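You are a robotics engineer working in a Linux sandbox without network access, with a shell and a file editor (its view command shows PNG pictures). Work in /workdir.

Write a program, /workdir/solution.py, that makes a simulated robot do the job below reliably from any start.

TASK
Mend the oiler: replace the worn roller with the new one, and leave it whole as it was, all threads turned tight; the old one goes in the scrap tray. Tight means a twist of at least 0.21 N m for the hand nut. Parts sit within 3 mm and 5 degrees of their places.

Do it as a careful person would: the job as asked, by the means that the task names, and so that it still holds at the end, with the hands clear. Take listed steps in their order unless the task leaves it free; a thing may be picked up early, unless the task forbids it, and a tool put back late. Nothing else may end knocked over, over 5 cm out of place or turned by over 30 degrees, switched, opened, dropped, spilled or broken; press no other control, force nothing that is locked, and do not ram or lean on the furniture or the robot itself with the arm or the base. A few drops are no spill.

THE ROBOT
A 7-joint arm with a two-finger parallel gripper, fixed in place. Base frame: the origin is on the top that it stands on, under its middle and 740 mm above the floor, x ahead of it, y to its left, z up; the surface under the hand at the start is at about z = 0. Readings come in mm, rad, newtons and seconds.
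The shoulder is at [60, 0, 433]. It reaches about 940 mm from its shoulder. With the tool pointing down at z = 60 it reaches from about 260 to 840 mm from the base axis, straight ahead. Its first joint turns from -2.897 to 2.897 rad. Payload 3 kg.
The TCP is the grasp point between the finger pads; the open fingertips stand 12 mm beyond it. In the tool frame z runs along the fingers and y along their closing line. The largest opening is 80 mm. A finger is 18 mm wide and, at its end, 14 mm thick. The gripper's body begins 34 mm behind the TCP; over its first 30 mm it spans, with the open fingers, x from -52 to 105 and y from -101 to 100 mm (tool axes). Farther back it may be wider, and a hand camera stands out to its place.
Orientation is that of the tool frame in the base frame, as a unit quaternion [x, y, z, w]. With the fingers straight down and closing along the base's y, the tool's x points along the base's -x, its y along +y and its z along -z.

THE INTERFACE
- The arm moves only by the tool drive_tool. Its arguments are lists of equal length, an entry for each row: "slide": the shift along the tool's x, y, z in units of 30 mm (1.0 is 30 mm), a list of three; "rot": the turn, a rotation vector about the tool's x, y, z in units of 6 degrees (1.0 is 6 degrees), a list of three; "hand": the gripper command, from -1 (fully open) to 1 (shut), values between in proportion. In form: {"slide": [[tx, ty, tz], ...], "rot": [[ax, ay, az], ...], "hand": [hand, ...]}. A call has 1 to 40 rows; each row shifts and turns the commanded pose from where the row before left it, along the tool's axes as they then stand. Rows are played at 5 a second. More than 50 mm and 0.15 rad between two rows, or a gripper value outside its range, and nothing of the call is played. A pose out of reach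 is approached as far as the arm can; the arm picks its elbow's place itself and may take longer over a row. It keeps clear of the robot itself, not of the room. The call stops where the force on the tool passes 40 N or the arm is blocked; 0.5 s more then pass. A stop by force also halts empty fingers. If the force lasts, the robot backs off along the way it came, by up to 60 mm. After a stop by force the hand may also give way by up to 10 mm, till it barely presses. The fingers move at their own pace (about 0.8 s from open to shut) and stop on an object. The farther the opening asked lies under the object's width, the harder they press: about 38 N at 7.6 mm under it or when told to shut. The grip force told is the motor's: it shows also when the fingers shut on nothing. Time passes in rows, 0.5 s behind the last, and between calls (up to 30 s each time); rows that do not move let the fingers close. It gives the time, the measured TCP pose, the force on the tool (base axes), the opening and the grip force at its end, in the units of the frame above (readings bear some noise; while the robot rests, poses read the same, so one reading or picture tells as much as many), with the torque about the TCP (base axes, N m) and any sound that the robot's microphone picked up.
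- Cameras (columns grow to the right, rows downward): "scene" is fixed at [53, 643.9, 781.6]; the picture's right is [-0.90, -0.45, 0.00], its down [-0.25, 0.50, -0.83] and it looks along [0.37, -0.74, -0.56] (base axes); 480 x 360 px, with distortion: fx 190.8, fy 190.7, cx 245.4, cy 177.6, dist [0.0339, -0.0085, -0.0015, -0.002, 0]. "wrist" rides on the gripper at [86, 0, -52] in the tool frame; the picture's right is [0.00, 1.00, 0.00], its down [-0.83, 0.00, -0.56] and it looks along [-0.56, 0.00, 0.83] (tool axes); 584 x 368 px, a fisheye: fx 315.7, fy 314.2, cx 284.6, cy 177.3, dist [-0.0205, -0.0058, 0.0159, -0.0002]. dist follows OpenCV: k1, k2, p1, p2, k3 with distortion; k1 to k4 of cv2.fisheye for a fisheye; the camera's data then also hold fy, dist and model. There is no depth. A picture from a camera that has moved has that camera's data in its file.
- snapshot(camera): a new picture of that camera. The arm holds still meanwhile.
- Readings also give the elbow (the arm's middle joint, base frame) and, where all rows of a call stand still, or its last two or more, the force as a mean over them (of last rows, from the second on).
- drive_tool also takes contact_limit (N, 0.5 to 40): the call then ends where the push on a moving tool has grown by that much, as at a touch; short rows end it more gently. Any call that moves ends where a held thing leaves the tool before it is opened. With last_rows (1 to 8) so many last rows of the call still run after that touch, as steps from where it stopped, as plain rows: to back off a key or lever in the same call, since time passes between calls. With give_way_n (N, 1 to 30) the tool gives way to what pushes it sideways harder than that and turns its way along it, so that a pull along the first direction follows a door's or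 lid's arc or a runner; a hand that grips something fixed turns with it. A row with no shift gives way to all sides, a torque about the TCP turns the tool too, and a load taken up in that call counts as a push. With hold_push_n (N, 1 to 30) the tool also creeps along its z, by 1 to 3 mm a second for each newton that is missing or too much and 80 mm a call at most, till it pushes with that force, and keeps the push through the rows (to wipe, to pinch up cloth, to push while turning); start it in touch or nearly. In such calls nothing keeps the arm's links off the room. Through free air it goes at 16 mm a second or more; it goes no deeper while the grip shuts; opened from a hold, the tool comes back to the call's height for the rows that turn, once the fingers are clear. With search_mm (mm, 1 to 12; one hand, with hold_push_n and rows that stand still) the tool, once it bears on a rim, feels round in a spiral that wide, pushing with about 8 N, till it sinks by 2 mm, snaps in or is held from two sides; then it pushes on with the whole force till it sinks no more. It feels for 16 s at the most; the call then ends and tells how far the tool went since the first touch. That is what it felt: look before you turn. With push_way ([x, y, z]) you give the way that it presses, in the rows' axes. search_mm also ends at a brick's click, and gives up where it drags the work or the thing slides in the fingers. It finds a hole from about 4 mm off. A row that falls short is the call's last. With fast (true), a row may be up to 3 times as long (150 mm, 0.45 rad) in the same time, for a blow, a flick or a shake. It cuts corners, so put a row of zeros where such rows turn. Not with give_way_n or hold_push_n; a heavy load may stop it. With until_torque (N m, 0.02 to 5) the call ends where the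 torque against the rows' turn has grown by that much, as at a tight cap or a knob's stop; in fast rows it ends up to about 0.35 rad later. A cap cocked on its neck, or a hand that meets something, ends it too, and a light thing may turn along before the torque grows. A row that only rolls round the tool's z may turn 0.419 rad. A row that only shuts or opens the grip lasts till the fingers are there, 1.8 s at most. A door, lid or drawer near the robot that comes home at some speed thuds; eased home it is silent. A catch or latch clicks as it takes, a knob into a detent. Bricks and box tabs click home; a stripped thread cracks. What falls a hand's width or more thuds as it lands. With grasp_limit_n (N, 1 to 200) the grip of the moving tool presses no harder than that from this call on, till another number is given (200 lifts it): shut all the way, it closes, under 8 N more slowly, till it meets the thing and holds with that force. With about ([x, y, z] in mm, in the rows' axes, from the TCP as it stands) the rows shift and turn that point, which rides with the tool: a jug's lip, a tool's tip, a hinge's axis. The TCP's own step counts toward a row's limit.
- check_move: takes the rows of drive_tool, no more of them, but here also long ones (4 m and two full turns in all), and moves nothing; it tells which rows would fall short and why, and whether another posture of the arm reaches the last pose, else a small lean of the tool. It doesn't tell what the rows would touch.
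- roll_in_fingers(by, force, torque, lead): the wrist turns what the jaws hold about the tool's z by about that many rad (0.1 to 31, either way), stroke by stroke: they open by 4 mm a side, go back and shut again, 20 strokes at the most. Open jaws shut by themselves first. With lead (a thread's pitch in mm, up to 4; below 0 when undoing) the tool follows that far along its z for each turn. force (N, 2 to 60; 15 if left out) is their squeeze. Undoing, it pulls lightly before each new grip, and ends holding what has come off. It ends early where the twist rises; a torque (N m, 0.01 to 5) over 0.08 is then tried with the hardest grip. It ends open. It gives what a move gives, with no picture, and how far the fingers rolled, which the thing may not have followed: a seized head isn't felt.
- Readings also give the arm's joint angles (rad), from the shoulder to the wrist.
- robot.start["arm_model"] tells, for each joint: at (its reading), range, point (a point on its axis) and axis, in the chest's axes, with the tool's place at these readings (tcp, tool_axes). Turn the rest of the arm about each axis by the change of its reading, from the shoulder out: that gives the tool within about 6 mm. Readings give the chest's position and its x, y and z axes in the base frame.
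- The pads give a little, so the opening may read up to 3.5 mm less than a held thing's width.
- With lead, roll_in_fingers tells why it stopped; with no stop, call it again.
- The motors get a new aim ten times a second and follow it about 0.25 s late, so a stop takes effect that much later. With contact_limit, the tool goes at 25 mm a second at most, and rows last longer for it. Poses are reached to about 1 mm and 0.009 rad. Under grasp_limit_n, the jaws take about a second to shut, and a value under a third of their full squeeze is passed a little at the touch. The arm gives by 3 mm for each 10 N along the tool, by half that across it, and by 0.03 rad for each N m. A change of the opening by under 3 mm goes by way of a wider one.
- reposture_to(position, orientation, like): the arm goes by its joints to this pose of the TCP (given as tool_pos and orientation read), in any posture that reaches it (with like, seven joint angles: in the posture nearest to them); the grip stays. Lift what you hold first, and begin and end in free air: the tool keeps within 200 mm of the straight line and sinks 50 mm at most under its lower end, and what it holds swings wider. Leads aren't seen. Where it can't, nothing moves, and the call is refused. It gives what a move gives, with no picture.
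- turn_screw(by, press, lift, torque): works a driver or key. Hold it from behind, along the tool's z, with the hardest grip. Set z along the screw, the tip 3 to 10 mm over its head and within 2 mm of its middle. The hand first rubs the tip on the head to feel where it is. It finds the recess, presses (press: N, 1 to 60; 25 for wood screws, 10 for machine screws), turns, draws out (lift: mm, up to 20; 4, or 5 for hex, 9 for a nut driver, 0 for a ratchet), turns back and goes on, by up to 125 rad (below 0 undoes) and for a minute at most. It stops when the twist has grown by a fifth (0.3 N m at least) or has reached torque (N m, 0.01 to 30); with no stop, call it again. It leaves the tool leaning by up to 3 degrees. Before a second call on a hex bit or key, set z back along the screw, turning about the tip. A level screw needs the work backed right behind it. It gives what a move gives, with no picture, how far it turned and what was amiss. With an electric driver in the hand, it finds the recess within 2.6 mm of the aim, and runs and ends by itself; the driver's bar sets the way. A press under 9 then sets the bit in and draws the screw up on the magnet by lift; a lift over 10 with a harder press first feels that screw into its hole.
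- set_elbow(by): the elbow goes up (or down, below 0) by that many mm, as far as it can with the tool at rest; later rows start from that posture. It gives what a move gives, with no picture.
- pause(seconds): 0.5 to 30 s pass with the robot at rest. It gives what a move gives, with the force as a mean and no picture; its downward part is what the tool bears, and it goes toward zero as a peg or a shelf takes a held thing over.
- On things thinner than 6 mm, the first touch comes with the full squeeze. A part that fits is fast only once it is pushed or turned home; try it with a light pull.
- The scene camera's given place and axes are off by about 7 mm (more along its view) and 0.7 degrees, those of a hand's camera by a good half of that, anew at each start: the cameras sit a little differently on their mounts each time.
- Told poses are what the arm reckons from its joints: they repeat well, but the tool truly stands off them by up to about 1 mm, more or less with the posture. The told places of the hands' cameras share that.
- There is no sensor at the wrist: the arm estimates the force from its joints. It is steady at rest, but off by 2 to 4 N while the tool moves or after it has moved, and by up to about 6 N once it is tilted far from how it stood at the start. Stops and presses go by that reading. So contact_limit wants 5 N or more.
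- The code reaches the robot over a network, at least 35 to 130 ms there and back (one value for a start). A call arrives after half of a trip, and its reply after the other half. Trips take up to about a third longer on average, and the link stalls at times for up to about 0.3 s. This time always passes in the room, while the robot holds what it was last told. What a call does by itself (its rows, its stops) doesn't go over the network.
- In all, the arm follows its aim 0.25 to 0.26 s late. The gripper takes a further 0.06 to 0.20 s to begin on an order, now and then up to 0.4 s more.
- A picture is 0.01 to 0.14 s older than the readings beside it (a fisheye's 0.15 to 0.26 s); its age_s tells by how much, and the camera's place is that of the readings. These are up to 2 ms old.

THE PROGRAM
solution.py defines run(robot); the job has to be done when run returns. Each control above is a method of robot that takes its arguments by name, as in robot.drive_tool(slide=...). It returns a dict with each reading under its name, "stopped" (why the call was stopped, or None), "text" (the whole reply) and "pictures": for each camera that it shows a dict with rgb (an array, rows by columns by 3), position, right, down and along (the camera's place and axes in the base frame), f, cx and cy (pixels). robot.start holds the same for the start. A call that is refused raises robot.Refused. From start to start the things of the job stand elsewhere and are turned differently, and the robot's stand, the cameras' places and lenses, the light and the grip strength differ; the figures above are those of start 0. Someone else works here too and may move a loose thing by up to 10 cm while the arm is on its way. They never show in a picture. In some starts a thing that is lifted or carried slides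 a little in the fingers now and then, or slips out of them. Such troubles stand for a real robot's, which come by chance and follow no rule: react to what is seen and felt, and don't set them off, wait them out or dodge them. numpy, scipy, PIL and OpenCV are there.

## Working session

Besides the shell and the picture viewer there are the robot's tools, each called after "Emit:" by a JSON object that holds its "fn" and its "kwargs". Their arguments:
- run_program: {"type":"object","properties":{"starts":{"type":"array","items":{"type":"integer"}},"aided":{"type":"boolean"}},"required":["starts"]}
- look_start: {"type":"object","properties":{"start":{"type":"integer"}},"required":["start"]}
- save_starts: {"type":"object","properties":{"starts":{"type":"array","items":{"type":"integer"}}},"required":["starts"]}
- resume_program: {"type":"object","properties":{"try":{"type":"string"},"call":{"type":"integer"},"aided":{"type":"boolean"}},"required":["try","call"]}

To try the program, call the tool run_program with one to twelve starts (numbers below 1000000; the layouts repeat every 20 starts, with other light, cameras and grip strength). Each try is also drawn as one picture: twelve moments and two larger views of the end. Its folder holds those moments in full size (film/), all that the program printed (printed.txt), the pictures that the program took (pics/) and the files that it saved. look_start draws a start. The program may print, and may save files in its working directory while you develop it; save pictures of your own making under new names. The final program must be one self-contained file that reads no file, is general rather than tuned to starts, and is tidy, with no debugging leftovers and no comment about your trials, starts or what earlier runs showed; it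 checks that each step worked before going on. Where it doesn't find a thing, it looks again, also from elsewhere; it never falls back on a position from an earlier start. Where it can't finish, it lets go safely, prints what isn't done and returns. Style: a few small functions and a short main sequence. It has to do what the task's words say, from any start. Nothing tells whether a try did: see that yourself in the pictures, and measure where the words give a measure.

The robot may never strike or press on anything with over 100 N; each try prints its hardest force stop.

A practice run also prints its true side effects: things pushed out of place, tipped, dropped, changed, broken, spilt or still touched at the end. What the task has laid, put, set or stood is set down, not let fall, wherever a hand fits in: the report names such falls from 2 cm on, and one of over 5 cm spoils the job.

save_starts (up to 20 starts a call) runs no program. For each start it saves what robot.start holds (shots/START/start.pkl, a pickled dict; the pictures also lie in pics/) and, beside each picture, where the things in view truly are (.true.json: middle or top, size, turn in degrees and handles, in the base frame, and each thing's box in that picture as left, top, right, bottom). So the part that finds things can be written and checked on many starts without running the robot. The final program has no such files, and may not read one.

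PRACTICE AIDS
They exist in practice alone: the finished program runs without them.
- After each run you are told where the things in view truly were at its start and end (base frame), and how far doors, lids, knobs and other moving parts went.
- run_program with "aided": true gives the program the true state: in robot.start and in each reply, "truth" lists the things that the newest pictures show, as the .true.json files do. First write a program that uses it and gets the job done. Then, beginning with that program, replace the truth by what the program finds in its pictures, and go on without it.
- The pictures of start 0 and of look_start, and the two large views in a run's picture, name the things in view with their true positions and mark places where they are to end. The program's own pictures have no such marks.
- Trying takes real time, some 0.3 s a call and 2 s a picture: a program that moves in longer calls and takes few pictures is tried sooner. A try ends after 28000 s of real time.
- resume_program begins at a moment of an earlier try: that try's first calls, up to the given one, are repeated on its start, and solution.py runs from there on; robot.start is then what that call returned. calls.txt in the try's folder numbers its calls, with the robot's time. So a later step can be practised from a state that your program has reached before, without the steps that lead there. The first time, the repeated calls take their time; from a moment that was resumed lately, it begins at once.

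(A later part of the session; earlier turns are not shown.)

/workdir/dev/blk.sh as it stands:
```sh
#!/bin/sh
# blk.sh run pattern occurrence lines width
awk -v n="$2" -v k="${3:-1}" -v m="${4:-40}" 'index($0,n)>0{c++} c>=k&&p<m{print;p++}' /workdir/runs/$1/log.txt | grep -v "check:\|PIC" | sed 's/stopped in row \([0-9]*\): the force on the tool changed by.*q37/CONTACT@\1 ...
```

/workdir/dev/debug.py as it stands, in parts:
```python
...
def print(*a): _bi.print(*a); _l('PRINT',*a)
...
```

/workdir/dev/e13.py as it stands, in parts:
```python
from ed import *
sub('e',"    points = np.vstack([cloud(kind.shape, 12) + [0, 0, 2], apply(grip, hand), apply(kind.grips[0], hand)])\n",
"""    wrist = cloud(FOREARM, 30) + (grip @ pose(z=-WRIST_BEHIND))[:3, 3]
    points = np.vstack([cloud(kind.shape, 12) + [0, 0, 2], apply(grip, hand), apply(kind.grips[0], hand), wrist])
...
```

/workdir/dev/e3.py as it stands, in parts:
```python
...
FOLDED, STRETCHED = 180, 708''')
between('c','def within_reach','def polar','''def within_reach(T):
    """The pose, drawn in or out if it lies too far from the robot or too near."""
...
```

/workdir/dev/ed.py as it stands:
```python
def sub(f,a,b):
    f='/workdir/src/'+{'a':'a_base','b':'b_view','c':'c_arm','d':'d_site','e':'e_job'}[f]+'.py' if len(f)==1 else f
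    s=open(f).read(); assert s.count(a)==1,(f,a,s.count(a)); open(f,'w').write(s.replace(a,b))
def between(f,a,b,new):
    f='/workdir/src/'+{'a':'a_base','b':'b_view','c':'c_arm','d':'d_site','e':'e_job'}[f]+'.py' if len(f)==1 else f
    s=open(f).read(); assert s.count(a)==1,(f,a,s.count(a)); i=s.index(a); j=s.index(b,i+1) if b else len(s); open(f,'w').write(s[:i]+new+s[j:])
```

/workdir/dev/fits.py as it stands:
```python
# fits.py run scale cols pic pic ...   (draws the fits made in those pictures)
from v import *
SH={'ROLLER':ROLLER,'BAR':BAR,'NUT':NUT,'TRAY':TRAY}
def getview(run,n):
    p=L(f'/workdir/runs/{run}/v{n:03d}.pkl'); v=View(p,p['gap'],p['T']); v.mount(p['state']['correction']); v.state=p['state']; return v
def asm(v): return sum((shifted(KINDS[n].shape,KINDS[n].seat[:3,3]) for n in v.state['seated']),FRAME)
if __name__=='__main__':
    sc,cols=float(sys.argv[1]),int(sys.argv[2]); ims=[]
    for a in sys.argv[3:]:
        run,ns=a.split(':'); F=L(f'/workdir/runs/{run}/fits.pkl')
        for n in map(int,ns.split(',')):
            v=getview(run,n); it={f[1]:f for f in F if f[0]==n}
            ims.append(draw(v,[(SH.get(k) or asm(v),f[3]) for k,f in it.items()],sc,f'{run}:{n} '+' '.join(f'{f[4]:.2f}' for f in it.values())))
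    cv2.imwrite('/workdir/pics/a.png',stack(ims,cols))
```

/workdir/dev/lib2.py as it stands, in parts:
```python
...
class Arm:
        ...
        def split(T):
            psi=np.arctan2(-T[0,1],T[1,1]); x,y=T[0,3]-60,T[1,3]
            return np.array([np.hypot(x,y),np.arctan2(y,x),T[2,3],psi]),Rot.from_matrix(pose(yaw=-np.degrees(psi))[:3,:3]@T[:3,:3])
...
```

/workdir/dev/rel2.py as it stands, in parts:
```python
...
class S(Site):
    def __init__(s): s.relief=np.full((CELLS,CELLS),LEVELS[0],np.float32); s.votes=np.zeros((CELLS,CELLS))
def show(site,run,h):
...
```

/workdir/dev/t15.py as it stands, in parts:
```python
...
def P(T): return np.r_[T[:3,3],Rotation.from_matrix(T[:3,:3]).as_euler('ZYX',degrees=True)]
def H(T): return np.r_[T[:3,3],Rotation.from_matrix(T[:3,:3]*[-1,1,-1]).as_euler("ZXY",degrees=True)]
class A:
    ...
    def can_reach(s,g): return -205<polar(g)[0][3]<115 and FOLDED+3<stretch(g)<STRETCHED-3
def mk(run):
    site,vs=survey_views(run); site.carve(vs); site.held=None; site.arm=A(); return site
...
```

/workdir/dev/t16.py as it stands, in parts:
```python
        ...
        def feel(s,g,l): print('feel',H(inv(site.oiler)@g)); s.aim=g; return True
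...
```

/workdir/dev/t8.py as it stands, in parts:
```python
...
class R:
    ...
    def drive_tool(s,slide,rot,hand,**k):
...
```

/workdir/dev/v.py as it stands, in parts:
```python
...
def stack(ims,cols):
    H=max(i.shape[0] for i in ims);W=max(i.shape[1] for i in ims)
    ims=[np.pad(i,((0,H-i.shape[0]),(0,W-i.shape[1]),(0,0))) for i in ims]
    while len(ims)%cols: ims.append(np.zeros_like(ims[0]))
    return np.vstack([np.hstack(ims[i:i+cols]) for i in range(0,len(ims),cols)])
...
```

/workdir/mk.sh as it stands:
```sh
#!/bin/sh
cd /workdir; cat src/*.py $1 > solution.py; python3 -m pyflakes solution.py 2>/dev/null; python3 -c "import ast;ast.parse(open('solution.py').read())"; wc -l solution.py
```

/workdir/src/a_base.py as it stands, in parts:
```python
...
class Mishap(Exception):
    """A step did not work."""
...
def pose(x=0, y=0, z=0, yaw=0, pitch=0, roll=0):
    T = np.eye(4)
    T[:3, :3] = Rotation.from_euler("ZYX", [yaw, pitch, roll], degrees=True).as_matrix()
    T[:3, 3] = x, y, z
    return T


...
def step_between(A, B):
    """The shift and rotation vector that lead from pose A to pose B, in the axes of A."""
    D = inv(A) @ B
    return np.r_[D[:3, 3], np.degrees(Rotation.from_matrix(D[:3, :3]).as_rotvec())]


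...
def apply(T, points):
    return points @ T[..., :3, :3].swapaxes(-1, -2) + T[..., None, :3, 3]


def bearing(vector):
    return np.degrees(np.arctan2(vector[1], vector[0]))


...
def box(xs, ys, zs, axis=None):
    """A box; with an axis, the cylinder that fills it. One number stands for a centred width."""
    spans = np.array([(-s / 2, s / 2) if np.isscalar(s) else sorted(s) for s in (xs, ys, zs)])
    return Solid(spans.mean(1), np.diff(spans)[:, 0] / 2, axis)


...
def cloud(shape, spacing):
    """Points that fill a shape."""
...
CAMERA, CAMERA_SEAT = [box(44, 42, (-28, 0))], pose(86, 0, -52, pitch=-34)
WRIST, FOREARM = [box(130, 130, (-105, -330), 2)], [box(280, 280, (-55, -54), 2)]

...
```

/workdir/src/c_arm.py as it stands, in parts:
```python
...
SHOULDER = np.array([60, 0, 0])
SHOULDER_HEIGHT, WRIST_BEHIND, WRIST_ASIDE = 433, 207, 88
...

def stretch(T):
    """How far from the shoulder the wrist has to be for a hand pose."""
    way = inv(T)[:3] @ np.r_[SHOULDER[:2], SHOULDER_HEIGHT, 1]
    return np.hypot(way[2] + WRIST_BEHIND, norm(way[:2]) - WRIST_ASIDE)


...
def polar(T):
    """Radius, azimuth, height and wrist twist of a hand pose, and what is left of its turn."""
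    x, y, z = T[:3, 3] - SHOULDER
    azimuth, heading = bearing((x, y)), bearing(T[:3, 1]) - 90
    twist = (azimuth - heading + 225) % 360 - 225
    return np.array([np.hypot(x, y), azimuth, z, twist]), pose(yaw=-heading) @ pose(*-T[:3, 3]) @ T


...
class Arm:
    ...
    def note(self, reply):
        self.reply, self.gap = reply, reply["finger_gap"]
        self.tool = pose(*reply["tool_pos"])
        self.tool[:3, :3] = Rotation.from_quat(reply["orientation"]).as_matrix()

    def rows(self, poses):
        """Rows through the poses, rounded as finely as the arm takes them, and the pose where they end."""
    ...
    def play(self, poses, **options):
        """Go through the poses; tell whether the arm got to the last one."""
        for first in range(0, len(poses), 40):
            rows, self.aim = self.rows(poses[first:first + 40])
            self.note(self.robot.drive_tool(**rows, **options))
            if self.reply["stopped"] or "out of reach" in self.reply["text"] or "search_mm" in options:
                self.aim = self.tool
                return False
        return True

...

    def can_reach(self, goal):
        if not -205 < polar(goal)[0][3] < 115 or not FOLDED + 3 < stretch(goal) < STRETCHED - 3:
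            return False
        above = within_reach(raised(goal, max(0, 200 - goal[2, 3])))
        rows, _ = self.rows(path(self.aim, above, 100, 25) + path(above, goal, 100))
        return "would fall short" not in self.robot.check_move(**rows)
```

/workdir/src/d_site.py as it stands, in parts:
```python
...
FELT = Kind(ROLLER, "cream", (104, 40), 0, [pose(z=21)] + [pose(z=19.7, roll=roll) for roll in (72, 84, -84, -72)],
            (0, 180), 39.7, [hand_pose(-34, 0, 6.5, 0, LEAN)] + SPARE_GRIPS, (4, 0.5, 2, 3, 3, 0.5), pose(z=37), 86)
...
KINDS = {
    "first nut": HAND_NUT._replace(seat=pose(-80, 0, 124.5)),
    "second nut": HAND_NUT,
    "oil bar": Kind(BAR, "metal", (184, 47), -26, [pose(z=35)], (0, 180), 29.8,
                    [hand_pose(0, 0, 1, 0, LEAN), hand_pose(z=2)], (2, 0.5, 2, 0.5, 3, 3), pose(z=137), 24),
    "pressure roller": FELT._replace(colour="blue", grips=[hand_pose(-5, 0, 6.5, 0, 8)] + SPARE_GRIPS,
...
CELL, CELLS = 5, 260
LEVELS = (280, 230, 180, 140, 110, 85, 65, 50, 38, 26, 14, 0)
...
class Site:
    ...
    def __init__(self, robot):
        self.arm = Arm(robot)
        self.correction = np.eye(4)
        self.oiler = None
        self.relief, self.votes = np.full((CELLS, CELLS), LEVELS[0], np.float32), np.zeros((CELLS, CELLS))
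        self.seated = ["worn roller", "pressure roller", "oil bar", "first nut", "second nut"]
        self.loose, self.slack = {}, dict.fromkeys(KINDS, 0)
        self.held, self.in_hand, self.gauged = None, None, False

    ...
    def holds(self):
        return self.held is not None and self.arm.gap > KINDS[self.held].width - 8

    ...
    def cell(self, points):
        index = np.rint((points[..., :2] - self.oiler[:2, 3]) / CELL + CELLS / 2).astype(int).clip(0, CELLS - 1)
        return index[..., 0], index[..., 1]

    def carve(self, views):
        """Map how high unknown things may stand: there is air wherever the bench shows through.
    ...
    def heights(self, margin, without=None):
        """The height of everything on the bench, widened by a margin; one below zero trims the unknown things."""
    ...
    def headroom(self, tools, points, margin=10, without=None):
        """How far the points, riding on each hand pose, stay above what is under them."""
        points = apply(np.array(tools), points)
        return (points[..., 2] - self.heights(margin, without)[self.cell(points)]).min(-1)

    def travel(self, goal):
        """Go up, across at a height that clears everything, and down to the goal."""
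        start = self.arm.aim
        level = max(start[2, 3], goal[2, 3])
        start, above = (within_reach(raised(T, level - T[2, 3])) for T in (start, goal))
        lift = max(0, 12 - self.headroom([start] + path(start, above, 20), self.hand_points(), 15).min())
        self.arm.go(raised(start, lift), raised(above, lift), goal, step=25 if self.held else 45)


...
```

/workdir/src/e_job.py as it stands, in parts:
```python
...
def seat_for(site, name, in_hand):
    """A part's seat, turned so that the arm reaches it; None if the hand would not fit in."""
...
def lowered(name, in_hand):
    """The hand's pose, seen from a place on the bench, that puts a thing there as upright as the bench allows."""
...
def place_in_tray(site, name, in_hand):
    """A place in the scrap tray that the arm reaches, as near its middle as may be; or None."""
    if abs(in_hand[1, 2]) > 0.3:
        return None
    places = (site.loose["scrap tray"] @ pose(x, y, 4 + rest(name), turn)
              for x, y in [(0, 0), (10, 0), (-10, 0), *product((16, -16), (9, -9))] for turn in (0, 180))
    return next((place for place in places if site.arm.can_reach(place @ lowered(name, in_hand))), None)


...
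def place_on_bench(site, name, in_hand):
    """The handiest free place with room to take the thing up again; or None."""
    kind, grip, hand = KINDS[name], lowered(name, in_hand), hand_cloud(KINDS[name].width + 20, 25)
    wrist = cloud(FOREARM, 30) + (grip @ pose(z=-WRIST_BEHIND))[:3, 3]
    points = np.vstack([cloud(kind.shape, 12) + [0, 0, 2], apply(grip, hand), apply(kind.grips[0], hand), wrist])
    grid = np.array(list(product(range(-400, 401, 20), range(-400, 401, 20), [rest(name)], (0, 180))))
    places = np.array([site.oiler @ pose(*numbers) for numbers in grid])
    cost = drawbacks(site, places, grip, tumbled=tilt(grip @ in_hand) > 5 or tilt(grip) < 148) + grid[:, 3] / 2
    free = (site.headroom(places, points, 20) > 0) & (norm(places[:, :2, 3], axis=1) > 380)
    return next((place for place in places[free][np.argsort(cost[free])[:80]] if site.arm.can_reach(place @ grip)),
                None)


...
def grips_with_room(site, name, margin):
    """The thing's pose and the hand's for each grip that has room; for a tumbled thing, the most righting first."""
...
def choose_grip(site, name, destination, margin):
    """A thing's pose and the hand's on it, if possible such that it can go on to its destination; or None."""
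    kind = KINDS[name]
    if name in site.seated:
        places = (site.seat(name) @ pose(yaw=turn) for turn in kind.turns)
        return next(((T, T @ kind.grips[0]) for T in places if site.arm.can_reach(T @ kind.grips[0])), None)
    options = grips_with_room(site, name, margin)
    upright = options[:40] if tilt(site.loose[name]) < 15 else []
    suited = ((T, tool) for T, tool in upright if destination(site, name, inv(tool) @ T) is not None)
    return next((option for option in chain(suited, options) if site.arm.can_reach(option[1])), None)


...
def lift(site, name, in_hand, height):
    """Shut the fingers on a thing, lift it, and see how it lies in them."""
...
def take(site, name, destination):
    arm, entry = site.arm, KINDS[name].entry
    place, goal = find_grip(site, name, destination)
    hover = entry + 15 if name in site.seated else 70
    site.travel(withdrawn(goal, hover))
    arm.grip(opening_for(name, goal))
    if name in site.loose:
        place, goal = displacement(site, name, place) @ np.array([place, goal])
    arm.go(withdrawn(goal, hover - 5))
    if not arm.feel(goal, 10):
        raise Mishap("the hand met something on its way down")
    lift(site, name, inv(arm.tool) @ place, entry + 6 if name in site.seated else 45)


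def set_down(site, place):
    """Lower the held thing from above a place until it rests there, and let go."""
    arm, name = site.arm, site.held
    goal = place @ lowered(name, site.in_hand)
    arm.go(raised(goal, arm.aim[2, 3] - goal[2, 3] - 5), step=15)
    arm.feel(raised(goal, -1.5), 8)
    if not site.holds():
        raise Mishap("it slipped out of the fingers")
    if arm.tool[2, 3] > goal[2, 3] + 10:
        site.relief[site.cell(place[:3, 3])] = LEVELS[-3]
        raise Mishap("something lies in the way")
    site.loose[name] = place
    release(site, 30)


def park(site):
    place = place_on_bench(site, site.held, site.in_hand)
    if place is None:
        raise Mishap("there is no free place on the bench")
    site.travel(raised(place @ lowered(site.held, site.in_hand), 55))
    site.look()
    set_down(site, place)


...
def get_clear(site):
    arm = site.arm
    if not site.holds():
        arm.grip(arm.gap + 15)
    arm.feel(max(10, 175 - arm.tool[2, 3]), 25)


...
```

```bash
cd /workdir/dev && cat > e15.py <<'EOF'
from ed import *
between('c','def stretch','def within_reach','''def wrist(T):
    """Where the wrist's joint lies for a hand pose: behind the hand and aside, toward the shoulder."""
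    way = inv(T)[:3] @ np.r_[SHOULDER[:2], SHOULDER_HEIGHT, 1]
    return T @ pose(z=-WRIST_BEHIND, yaw=bearing(way)) @ pose(WRIST_ASIDE)


def stretch(T):
    return norm(wrist(T)[:3, 3] - SHOULDER - [0, 0, SHOULDER_HEIGHT])


''')
sub('a',"[box(280, 280, (-55, -54), 2)]","[box(140, 270, 140, 1)]")
sub('d','''    def travel(self, goal):''','''    def can_reach(self, goal):
        """Whether the arm gets to a pose with its forearm clear, and has not been stopped on its way there before."""
        return (all(norm(step_between(goal, T)) > 25 for T in self.barred)
                and self.headroom(wrist(goal), cloud(FOREARM, 20), -40) > 0 and self.arm.can_reach(goal))

    def travel(self, goal):''')
sub('d',"self.loose, self.slack = {}, dict.fromkeys(KINDS, 0)","self.loose, self.slack, self.barred = {}, dict.fromkeys(KINDS, 0), []")
sub('e',"if site.arm.can_reach(place @ lowered(name, in_hand))), None)","if site.can_reach(place @ lowered(name, in_hand))), None)")
sub('e',"""if site.arm.can_reach(place @ grip)),
                None)""","if site.can_reach(place @ grip)), None)")
sub('e',"if site.arm.can_reach(option[1])), None)","if site.can_reach(option[1])), None)")
sub('e',"""    wrist = cloud(FOREARM, 30) + (grip @ pose(z=-WRIST_BEHIND))[:3, 3]
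    points = np.vstack([cloud(kind.shape, 12) + [0, 0, 2], apply(grip, hand), apply(kind.grips[0], hand), wrist])
""","""    points = np.vstack([cloud(kind.shape, 12) + [0, 0, 2], apply(grip, hand), apply(kind.grips[0], hand)])
""")
sub('e',"        site.relief[site.cell(place[:3, 3])] = LEVELS[-3]\n","        site.barred.append(goal)\n")
sub('e','''        raise Mishap("the hand met something on its way down")
    lift(''','''        site.barred.append(goal)
        raise Mishap("the hand met something on its way down")
    lift(''')
sub('/workdir/dev/rel2.py',"s.votes=np.zeros((CELLS,CELLS))","s.votes=np.zeros((CELLS,CELLS)); s.barred=[]")
EOF
python3 e15.py && cat > t19.py <<'EOF'
from t15 import *
done=set()
for run in sorted(glob.glob('/workdir/runs/01[56]_*'))[::-1]:
    run=run.split('/')[-1]
    if run[4:] in done: continue
    done.add(run[4:]); site=mk(run); row=[]; t=time.time()
    for name in ('first nut','second nut','oil bar','pressure roller'):
        site.seated.remove(name); pl=place_on_bench(site,name,inv(KINDS[name].grips[0]))
        site.loose[name]=pl; row.append(P(inv(site.oiler)@pl)[[0,1,3]].round().astype(int).tolist())
    site.seated=[]; ih=inv(FELT.grips[0]); pl=place_in_tray(site,'worn roller',ih)
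    if run in('016_start0','016_start17'): site.carve([getview(run,n) for n in range(19,26)])
    o=grips_with_room(site,'new roller',5)
    print(run,row,'tray',None if pl is None else P(inv(site.loose['scrap tray'])@pl)[[0,1,3]].round(),'grips',len(o),sum(site.arm.can_reach(g) for _,g in o[:40]),sum(site.can_reach(g) for _,g in o[:40]),round(time.time()-t))
EOF
python3 t19.py
```

```text
016_start7 [[0, -160, 0], [-140, -140, 0], [120, -120, 0], [-80, -220, 0]] tray [-16.   9. 180.] grips 75 34 34 2
016_start6 [[0, -160, 0], [100, -160, 0], [-120, -120, 180], [-80, -220, 0]] tray [ -0.  -0. 180.] grips 135 40 34 2
016_start2 [[20, 160, 0], [-140, 140, 0], [140, 120, 0], [-100, 220, 0]] tray [ 0.  0. -0.] grips 7 3 1 2
016_start19 [[-200, -20, 0], [0, -160, 0], [-140, -160, 0], [-180, 80, 0]] tray None grips 87 40 40 2
016_start18 [[20, -160, 0], [120, -160, 0], [200, -100, 0], [-80, -200, 0]] tray [ -0.   0. 180.] grips 150 40 40 2
016_start17 [[160, -100, 0], [0, -160, 0], [120, -200, 0], [260, -60, 0]] tray [0. 0. 0.] grips 3 3 3 3
016_start16 [[60, -160, 0], [-180, 100, 0], [-240, 200, 0], [160, -120, 0]] tray None grips 140 40 40 2
016_start15 [[-200, 40, 0], [0, -160, 0], [-120, -120, 180], [-260, 120, 0]] tray None grips 33 33 28 2
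016_start12 [[-200, -40, 0], [-140, -140, 0], [-280, -120, 0], [0, -140, 0]] tray None grips 16 16 16 2
016_start11 [[200, 80, 0], [120, 160, 0], [240, 0, 0], [300, 120, 0]] tray [-0. -0. -0.] grips 178 21 21 2
016_start10 [[180, 100, 0], [40, 160, 0], [120, -120, 0], [140, 200, 0]] tray [ 0.  0. -0.] grips 182 8 8 2
016_start0 [[160, -120, 0], [20, -160, 0], [-240, 180, 0], [120, -220, 0]] tray [  0.   0. 180.] grips 11 11 8 3
015_start9 [[40, 160, 0], [140, 140, 0], [220, 200, 0], [-400, -240, 0]] tray [-0.  0. -0.] grips 182 40 40 2
015_start8 [[-160, -100, 0], [0, -160, 0], [-120, -200, 0], [-220, -20, 0]] tray None grips 51 40 40 2
015_start5 [[-20, -160, 0], [100, -160, 0], [180, -100, 0], [-100, -220, 0]] tray [  0.  -0. 180.] grips 178 40 40 2
015_start4 [[-200, 60, 0], [120, -160, 0], [-260, 140, 0], [0, 140, 0]] tray [-10.  -0. 180.] grips 154 21 21 2
015_start3 [[0, -160, 0], [-140, -140, 0], [-180, 120, 0], [-80, -220, 0]] tray None grips 134 25 23 2
015_start14 [[160, -100, 0], [0, -160, 0], [120, -200, 0], [-280, 280, 0]] tray [  0.   0. 180.] grips 32 32 31 2
015_start13 [[-200, 0, 0], [-280, 80, 0], [-240, 180, 0], [80, -200, 0]] tray None grips 46 40 40 2
015_start1 [[0, -160, 0], [-100, -160, 0], [120, -120, 0], [-260, 200, 0]] tray [-16.   9. 180.] grips 167 40 39 2
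```

```bash
cd /workdir/dev && cat > t20.py <<'EOF'
from t15 import *
ims=[]
for run in '016_start19 016_start16 016_start15 016_start12 015_start8 015_start3 015_start13 016_start7'.split():
    site=mk(run); site.seated=[]; ih=inv(FELT.grips[0]); name='worn roller'; ims.append(show(site,run,site.heights(-40)))
    for turn in (0,180):
        g=site.loose['scrap tray']@pose(0,0,25,turn)@lowered(name,ih)
        known=site.relief.copy(); h=site.headroom(wrist(g),cloud(FOREARM,20),-40); site.relief[:]=0; h2=site.headroom(wrist(g),cloud(FOREARM,20),-40); site.relief=known
        print(run,turn,site.arm.can_reach(g),round(stretch(g)),round(polar(g)[0][3]),'wrist',(inv(site.oiler)@wrist(g))[:3,3].round(),round(h),round(h2))
cv2.imwrite('/workdir/pics/a.png',stack(ims,4))
EOF
python3 t20.py
```

```text
016_start19 0 False 828 27 wrist [261.  55. 252.] 139 139
016_start19 180 False 749 -155 wrist [154.  46. 185.] 43 43
016_start16 0 False 810 20 wrist [257.  64. 253.] 142 142
016_start16 180 False 727 -162 wrist [147.  58. 182.] 59 59
016_start15 0 False 812 24 wrist [259.  61. 254.] 140 140
016_start15 180 False 731 -158 wrist [151.  52. 185.] 64 64
016_start12 0 False 786 -2 wrist [255.  94. 257.] 147 147
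016_start12 180 True 700 -182 wrist [142. 102. 180.] -4 -4
015_start8 0 False 829 27 wrist [260.  57. 252.] 139 139
015_start8 180 False 749 -155 wrist [153.  47. 185.] 43 43
015_start3 0 False 831 12 wrist [255.  75. 255.] 143 143
015_start3 180 False 745 -169 wrist [143.  73. 181.] 38 38
015_start13 0 False 831 24 wrist [260.  58. 253.] 140 140
015_start13 180 False 749 -158 wrist [152.  50. 185.] 64 64
016_start7 0 False 797 21 wrist [258.  63. 254.] 141 141
016_start7 180 False 714 -161 wrist [148.  57. 183.] 43 43
```

```bash
cd /workdir && sed -n '/^def stretch/,/^def polar/p;/def can_reach/,$p' src_016/c_arm.py; sed -n '/^def place_in_tray/,/^def place_on/p' src_016/e_job.py; for s in 19 16; do dev/blk.sh 016_start$s "persist ['worn roller']" 1 26 | cut -c1-170; done; cat dev/exp_reach.py | head -30; cat runs/017_start0/printed.txt | head -40
```

```text
def stretch(T):
    """How far from the shoulder the wrist has to be for a hand pose."""
    way = inv(T)[:3] @ np.r_[SHOULDER[:2], SHOULDER_HEIGHT, 1]
    return np.hypot(way[2] + WRIST_BEHIND, norm(way[:2]) - WRIST_ASIDE)


def within_reach(T):
    """The pose, drawn in towards the robot if it lies too far out."""
    inward = pose(*pose(yaw=bearing(SHOULDER - T[:3, 3]))[:2, 0])
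    for _ in range(300):
        if stretch(T) <= STRETCH:
            break
        T = inward @ T
    return T


def polar(T):
    def can_reach(self, goal):
        if not -205 < polar(goal)[0][3] < 115 or stretch(goal) > STRETCH - 3:
            return False
        above = within_reach(raised(goal, max(0, 200 - goal[2, 3])))
        rows, _ = self.rows(path(self.aim, above, 100, 25) + path(above, goal, 100))
        return "would fall short" not in self.robot.check_move(**rows)
def place_in_tray(site, name, in_hand):
    """A place in the scrap tray that the arm reaches, as near its middle as may be; or None."""
    places = (site.loose["scrap tray"] @ pose(x, y, 4 + KINDS[name].rest, turn)
              for x, y in [(0, 0), (10, 0), (-10, 0), *product((16, -16), (9, -9))] for turn in (0, 180))
    return next((place for place in places if site.arm.can_reach(place @ inv(in_hand))), None)


def place_on_bench(site, name, in_hand):
== persist ['worn roller'] real 385
== take ['worn roller'] real 385
 305.1 #168 drive n10 [515.4, 243.4, 145.0] F [-0.2, 0.5, 1.0] Tz -0.31 gap 57.7 0.0  
 306.1 #169 drive n1 [515.2, 243.4, 145.0] F [0.2, 0.8, 0.4] Tz -0.31 gap 63.6 0.1  
 307.2 #170 drive n2 [516.2, 244.5, 139.8] F [0.0, 0.1, 1.2] Tz -0.24 gap 63.6 0.1  
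 312.4 #171 drive n23 10 [516.4, 244.2, 44.3] F [-0.6, 0.4, 1.1] Tz -0.17 gap 63.6 0.0  
 313.9 #172 drive n1 [515.6, 244.6, 43.2] F [0.9, 0.0, 0.3] Tz -0.25 gap 39.6 44.4  
 318.9 #173 drive n22 20 [515.8, 244.5, 135.8] F [-0.6, -0.8, -2.6] Tz -0.23 gap 39.6 44.8  
 locate ROLLER [549.63 244.44 129.97 0.03 0.3 0.08] moved [ 0.38 -0.32 1.43 0.01 0.28 -0.02] q 0.81
 INHAND worn roller [-0.16 -0.12 0.68 0.05 0.28 -0.08] oil [ -0.24 -0.11 129.93 -0.16 0.28 0.1 ] truth [([550.0, 244.0, 129.0], 0.0, 0)]
== park [] real 398
 323.7 #176 drive n16 [636.0, 84.8, 81.6] F [-0.6, -0.4, -3.6] Tz -0.16 gap 39.6 44.6  
 locate ROLLER [670.49 84.51 75.51 0.29 -0.28 -0.17] moved [ 0.62 -0.31 -0.48 -0.39 -0.22 0.17] q 0.82
 INHAND worn roller [ 0.45 -0.43 0.2 -0.33 0.07 0.09] oil [ 120.1 -160.43 75.46 0.1 -0.3 -0.16] truth [([670.0, 84.0, 76.0], 0.0, 0)]
 325.4 #178 drive n2 [636.2, 84.9, 76.3] F [0.2, -1.1, -2.5] Tz -0.33 gap 39.6 44.7  
 328.8 #179 drive n14 8 [636.6, 84.7, 27.3] F [-0.8, 0.6, 1.5] Tz -0.32 gap 39.6 44.8  
 330.6 #180 drive n1 [636.4, 84.7, 27.5] F [-0.6, -0.2, 0.9] Tz -0.32 gap 57.7 0.1  
 333.1 #181 drive n9 15 [636.4, 85.0, 55.6] F [0.1, 0.7, 0.3] Tz -0.26 gap 57.7 0.0  
== take ['worn roller'] real 411
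 335.0 #186 drive n4 [670.2, 84.7, 97.5] F [-0.9, 0.5, 1.3] Tz -0.22 gap 57.7 0.1  
 336.0 #187 drive n1 [670.1, 84.8, 97.4] F [-0.3, 0.4, 0.6] Tz -0.28 gap 63.6 0.1  
 locate ROLLER [670.65 84.55 20.16 0.28 0.23 -0. ] moved [ 0.29 -0.37 -0.84 0.01 0.21 0.1 ] q 0.87
 337.6 #189 drive n2 [670.8, 84.5, 91.7] F [0.3, -1.0, 1.3] Tz -0.25 gap 63.6 0.0  
== persist ['worn roller'] real 431
== take ['worn roller'] real 431
 337.3 #181 drive n11 [297.6, 431.8, 144.9] F [2.2, 0.7, 4.0] Tz -0.1 gap 57.6 0.0  
 338.3 #182 drive n1 [297.7, 431.7, 144.9] F [1.3, 0.6, 3.7] Tz -0.07 gap 63.6 0.1  
 339.4 #183 drive n2 [297.6, 431.9, 140.8] F [-1.8, -0.2, 1.6] Tz 0.03 gap 63.6 0.0  
 344.6 #184 drive n23 10 [297.3, 431.9, 44.1] F [0.3, -0.6, 1.7] Tz -0.05 gap 63.6 0.0  
 346.4 #185 drive n1 [297.2, 432.0, 44.2] F [0.2, -0.1, 2.2] Tz -0.04 gap 39.6 37.8  
 351.4 #186 drive n22 20 [297.6, 432.3, 136.2] F [-0.2, 1.3, -0.9] Tz -0.02 gap 39.6 38.0  
 locate ROLLER [321.74 455.71 129.89 45.06 0.23 -0.4 ] moved [-0.31 -0.2 0.11 -0.42 -0. -0.06] q 0.81
 INHAND worn roller [-0.36 -0.6 0.28 -0.39 0.08 -0.08] oil [ 0.18 -0.07 129.07 -0.05 0.25 -0.43] truth [([322.0, 456.0, 129.0], 45.0, 0)]
== park [] real 445
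 357.3 #189 drive n21 [325.1, 149.1, 81.4] F [0.4, -1.6, -0.3] Tz -0.01 gap 39.6 37.6  
 locate ROLLER [349.04 172.95 68.98 45.12 9.55 -1.96] moved [ 0.11 0.4 -6.33 -1.91 9.71 0.2 ] q 0.83
 INHAND worn roller [-0.26 -0.24 -6.06 -2.29 9.79 0.09] oil [-180.89 -219.01 68.34 0. 9.57 -2. ] truth [([349.0, 173.0, 67.0], 45.0, 11)]
 359.2 #191 drive n3 [325.6, 147.8, 77.1] F [0.2, -1.2, 0.9] Tz -0.01 gap 39.6 37.6  
 362.2 #192 drive n14 8 [325.1, 147.8, 30.2] F [-0.5, 0.0, -3.1] Tz -0.08 gap 39.6 37.7 CONTACT@12  
 363.2 #193 drive n1 [325.2, 147.8, 30.3] F [-1.3, -0.8, 0.9] Tz -0.06 gap 57.6 0.1  
 365.7 #194 drive n9 15 [325.4, 148.4, 60.9] F [-0.3, -0.3, 1.3] Tz -0.04 gap 57.6 0.0  
== take ['worn roller'] real 460
 367.9 #199 drive n5 [350.3, 173.1, 96.7] F [0.7, -1.4, 4.3] Tz -0.11 gap 57.6 0.1  
 369.0 #200 drive n1 [350.3, 173.1, 96.6] F [0.5, -1.1, 3.8] Tz -0.1 gap 63.6 0.0  
 locate ROLLER [350.17 173.22 20.37 45.2 0.14 -0.1 ] moved [ 0.07 0.35 -0.63 -0.13 0.15 0.09] q 0.87
 370.6 #202 drive n2 [350.1, 173.2, 92.4] F [0.2, 2.0, 1.7] Tz 0.04 gap 63.6 0.0  
def run(robot):
    import re,pickle
    arm=Arm(robot); arm.go(hand_pose(450,-100,420,0,0)); out=[]
    for z in (25,130,230,330):
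        for lean in (-20,0,26,45):
            for h in (0,60,120,180,-60):
                a=hand_pose(520,0,z,h,lean); first=path(arm.aim,a,100,25)
                line=[hand_pose(x,0,z,h,lean) for x in range(400,140,-12)]
                rows,_=arm.rows(first+line); t=robot.check_move(**rows)
                t=t if isinstance(t,str) else t['text']
                m=re.search(r'row (\d+)',t) if 'would fall short' in t else None
                k=int(m.group(1))-len(first)-1 if m else None
                if k is not None and k>=0: print(z,lean,h,'x',line[k][0,3],'stretch',round(stretch(line[k])),re.search(r'\(row \d+: ([^;(]*)',t).group(1)[:40])
                else: print(z,lean,h,k,t[:60])
25 -20 0 x 280.0 stretch 252 joint 5 at its end 
25 -20 60 x 256.0 stretch 228 the arm would meet the robot's body
25 -20 120 x 220.0 stretch 224 the arm would meet the robot's body
25 -20 180 x 172.0 stretch 209 the arm would meet the robot's body
25 -20 -60 x 256.0 stretch 228 the arm would meet the robot's body
25 0 0 x 244.0 stretch 223 the arm would meet the robot's body
25 0 60 x 232.0 stretch 218 the arm would meet the robot's body
25 0 120 x 232.0 stretch 218 the arm would meet the robot's body
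25 0 180 x 196.0 stretch 207 the arm would meet the robot's body
25 0 -60 x 232.0 stretch 218 the arm would meet the robot's body
25 26 0 x 220.0 stretch 251 the arm would meet the robot's body
25 26 60 x 220.0 stretch 234 the arm would meet the robot's body
25 26 120 x 256.0 stretch 228 the arm would meet the robot's body
25 26 180 x 340.0 stretch 283 joint 5 at its end 
25 26 -60 x 220.0 stretch 234 the arm would meet the robot's body
25 45 0 x 184.0 stretch 288 the arm would meet the robot's body
25 45 60 x 208.0 stretch 278 the arm would meet the robot's body
25 45 120 x 268.0 stretch 247 the arm would meet the robot's body
25 45 180 -1 would fall short: row 9, 10, 11, 12, 13, 14, 15, 16, 17, 18,
25 45 -60 x 220.0 stretch 285 the arm would meet the robot's body
130 -20 0 x 292.0 stretch 159 the arm would meet the robot's body
130 -20 60 x 256.0 stretch 138 the arm would meet the robot's body
130 -20 120 x 232.0 stretch 157 joint 4 at its end 
130 -20 180 x 256.0 stretch 200 joint 4 at its end 
130 -20 -60 x 256.0 stretch 138 the arm would meet the robot's body
130 0 0 x 256.0 stretch 144 the arm would meet the robot's body
130 0 60 x 244.0 stretch 136 the arm would meet the robot's body
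130 0 120 x 232.0 stretch 128 the arm would meet the robot's body
130 0 180 x 208.0 stretch 113 the arm would meet the robot's body
130 0 -60 x 244.0 stretch 136 the arm would meet the robot's body
130 26 0 x 208.0 stretch 178 the arm would meet the robot's body
130 26 60 x 220.0 stretch 162 joint 4 at its end 
130 26 120 x 256.0 stretch 139 joint 4 at its end 
130 26 180 x 292.0 stretch 167 the arm would meet the robot's body
130 26 -60 x 220.0 stretch 162 joint 4 at its end 
130 45 0 x 160.0 stretch 207 the arm would meet the robot's body
130 45 60 x 208.0 stretch 213 the arm would meet the robot's body
130 45 120 x 280.0 stretch 169 the arm would meet the robot's body
130 45 180 x 400.0 stretch 255 joint 5 at its end 
130 45 -60 x 196.0 stretch 204 the arm would meet the robot's body
```

```bash
cd /workdir/dev && python3 - <<'EOF'
from ed import *
sub('a',"[box(140, 270, 140, 1)]","[box(136, (-65, 135), 136, 1)]")
EOF
cat > t19.py <<'EOF'
from t15 import *
done=set()
for run in sorted(glob.glob('/workdir/runs/01[56]_*'))[::-1]:
    run=run.split('/')[-1]
    if run[4:] in done: continue
    done.add(run[4:]); site=mk(run); row=[]; t=time.time()
    for name in ('first nut','second nut','oil bar','pressure roller'):
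        site.seated.remove(name); pl=place_on_bench(site,name,inv(KINDS[name].grips[0]))
        site.loose[name]=pl; row.append(P(inv(site.oiler)@pl)[[0,1,3]].round().astype(int).tolist())
    site.seated=[]; ih=inv(FELT.grips[0]); name='worn roller'; pl=place_in_tray(site,name,ih); re=''
    if pl is None:
        site.loose[name]=place_on_bench(site,name,ih); c=choose_grip(site,name,place_in_tray,5); ih=inv(c[1])@c[0]; pl=place_in_tray(site,name,ih); re=H(inv(ih)).round()[[0,5]]; site.loose.pop(name)
    hr=None if pl is None else round(site.headroom(wrist(pl@lowered(name,ih)),cloud(FOREARM,20),-40))
    if run in('016_start0','016_start17'): site.carve([getview(run,n) for n in range(19,26)])
    o=grips_with_room(site,'new roller',5); back=[]
    for name in ('new roller','pressure roller','oil bar','second nut','first nut'):
        c=choose_grip(site,name,seat_for,5); back.append(None if c is None else int(seat_for(site,name,inv(c[1])@c[0]) is not None)); site.loose.pop(name); site.seated.append(name)
    print(run,row,'tray',re,None if pl is None else P(inv(site.loose['scrap tray'])@pl)[[0,1,3]].round(),hr,'grips',len(o),back)
EOF
python3 t19.py
```

```text
016_start7 [[0, -160, 0], [-140, -140, 0], [120, -120, 0], [-80, -220, 0]] tray  [-16.   9. 180.] 46 grips 75 [0, 1, 1, 1, 1]
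016_start6 [[0, -160, 0], [100, -160, 0], [-120, -120, 180], [-80, -220, 0]] tray  [ -0.  -0. 180.] 64 grips 135 [1, 1, 1, 1, 1]
016_start2 [[20, 160, 0], [-140, 140, 0], [140, 120, 0], [-100, 220, 0]] tray  [ 0.  0. -0.] 137 grips 7 [0, 1, 1, 1, 1]
016_start19 [[-200, -20, 0], [0, -160, 0], [-140, -160, 0], [-180, 80, 0]] tray [ 3. 26.] [-16.  -9. 180.] 2 grips 87 [1, 1, 1, 1, 1]
016_start18 [[20, -160, 0], [120, -160, 0], [200, -100, 0], [-80, -200, 0]] tray  [ -0.   0. 180.] 64 grips 150 [1, 1, 1, 1, 1]
016_start17 [[160, -100, 0], [0, -160, 0], [120, -200, 0], [260, -60, 0]] tray  [0. 0. 0.] 142 grips 3 [0, 1, 1, 1, 1]
016_start16 [[60, -160, 0], [-180, 100, 0], [-240, 200, 0], [160, -120, 0]] tray [ 3. 26.] [ -0.  -0. 180.] 20 grips 140 [1, 1, 1, 1, 1]
016_start15 [[-200, 40, 0], [0, -160, 0], [-120, -120, 180], [-260, 120, 0]] tray [ 3. 26.] [  0.   0. 180.] 15 grips 33 [0, 1, 1, 1, 1]
016_start12 [[-200, -40, 0], [-140, -140, 0], [-280, -120, 0], [0, -140, 0]] tray  [  0.   0. 180.] 83 grips 16 [0, 1, 1, 1, 1]
016_start11 [[200, 80, 0], [120, 160, 0], [240, 0, 0], [300, 120, 0]] tray  [-0. -0. -0.] 114 grips 178 [1, 1, 1, 1, 1]
016_start10 [[180, 100, 0], [40, 160, 0], [120, -120, 0], [140, 200, 0]] tray  [ 0.  0. -0.] 134 grips 182 [0, 1, 1, 1, 1]
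016_start0 [[160, -120, 0], [20, -160, 0], [-240, 180, 0], [120, -220, 0]] tray  [  0.   0. 180.] 65 grips 11 [0, 1, 1, 1, 1]
015_start9 [[40, 160, 0], [140, 140, 0], [220, 200, 0], [-400, -240, 0]] tray  [-0.  0. -0.] 132 grips 182 [1, 1, 1, 1, 1]
015_start8 [[-160, -100, 0], [0, -160, 0], [-120, -200, 0], [-220, -20, 0]] tray [ 3. 26.] [-16.  -9. 180.] 3 grips 51 [0, 1, 1, 1, 1]
015_start5 [[-20, -160, 0], [100, -160, 0], [180, -100, 0], [-100, -220, 0]] tray  [  0.  -0. 180.] 64 grips 178 [1, 1, 1, 1, 1]
015_start4 [[-200, 60, 0], [120, -160, 0], [-260, 140, 0], [0, 140, 0]] tray  [-10.  -0. 180.] 41 grips 154 [1, 1, 1, 1, 1]
015_start3 [[0, -160, 0], [-140, -140, 0], [-180, 120, 0], [-80, -220, 0]] tray [25. 26.] [-16.   9. 180.] 5 grips 134 [1, 1, 1, 1, 1]
015_start14 [[160, -100, 0], [0, -160, 0], [120, -200, 0], [-280, 280, 0]] tray  [  0.   0. 180.] 63 grips 32 [0, 1, 1, 1, 1]
015_start13 [[-200, 0, 0], [-280, 80, 0], [-240, 180, 0], [80, -200, 0]] tray [ 3. 26.] [-16.  -9. 180.] 6 grips 46 [0, 1, 1, 1, 1]
015_start1 [[0, -160, 0], [-100, -160, 0], [120, -120, 0], [-260, 200, 0]] tray  [-16.   9. 180.] 46 grips 167 [1, 1, 1, 1, 1]
```

```bash
cd /workdir/dev && cat > e16.py <<'EOF'
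from ed import *
sub('d',"cloud(FOREARM, 20), -40) > 0","cloud(FOREARM, 20), -40) > -8")
sub('e','''            park(site)
    get_clear(site)
''','''            park(site)
    if site.holds():
        site.arm.feel(15 - site.arm.aim[2, 3], 8)
    site.held = None
    get_clear(site)
''')
sub('c','''            rows, self.aim = self.rows(poses[first:first + 40])
            self.note(self.robot.drive_tool(**rows, **options))
''','''            rows, aim = self.rows(poses[first:first + 40])
            try:
                self.note(self.robot.drive_tool(**rows, **options))
            except self.robot.Refused as refusal:
                raise Mishap(f"a move was refused ({refusal})") from None
            self.aim = aim
''')
EOF
python3 e16.py; cd ..; ./mk.sh dev/debug.py; rm -rf src_021; cp -r src src_021
```

```text
1279 solution.py
```

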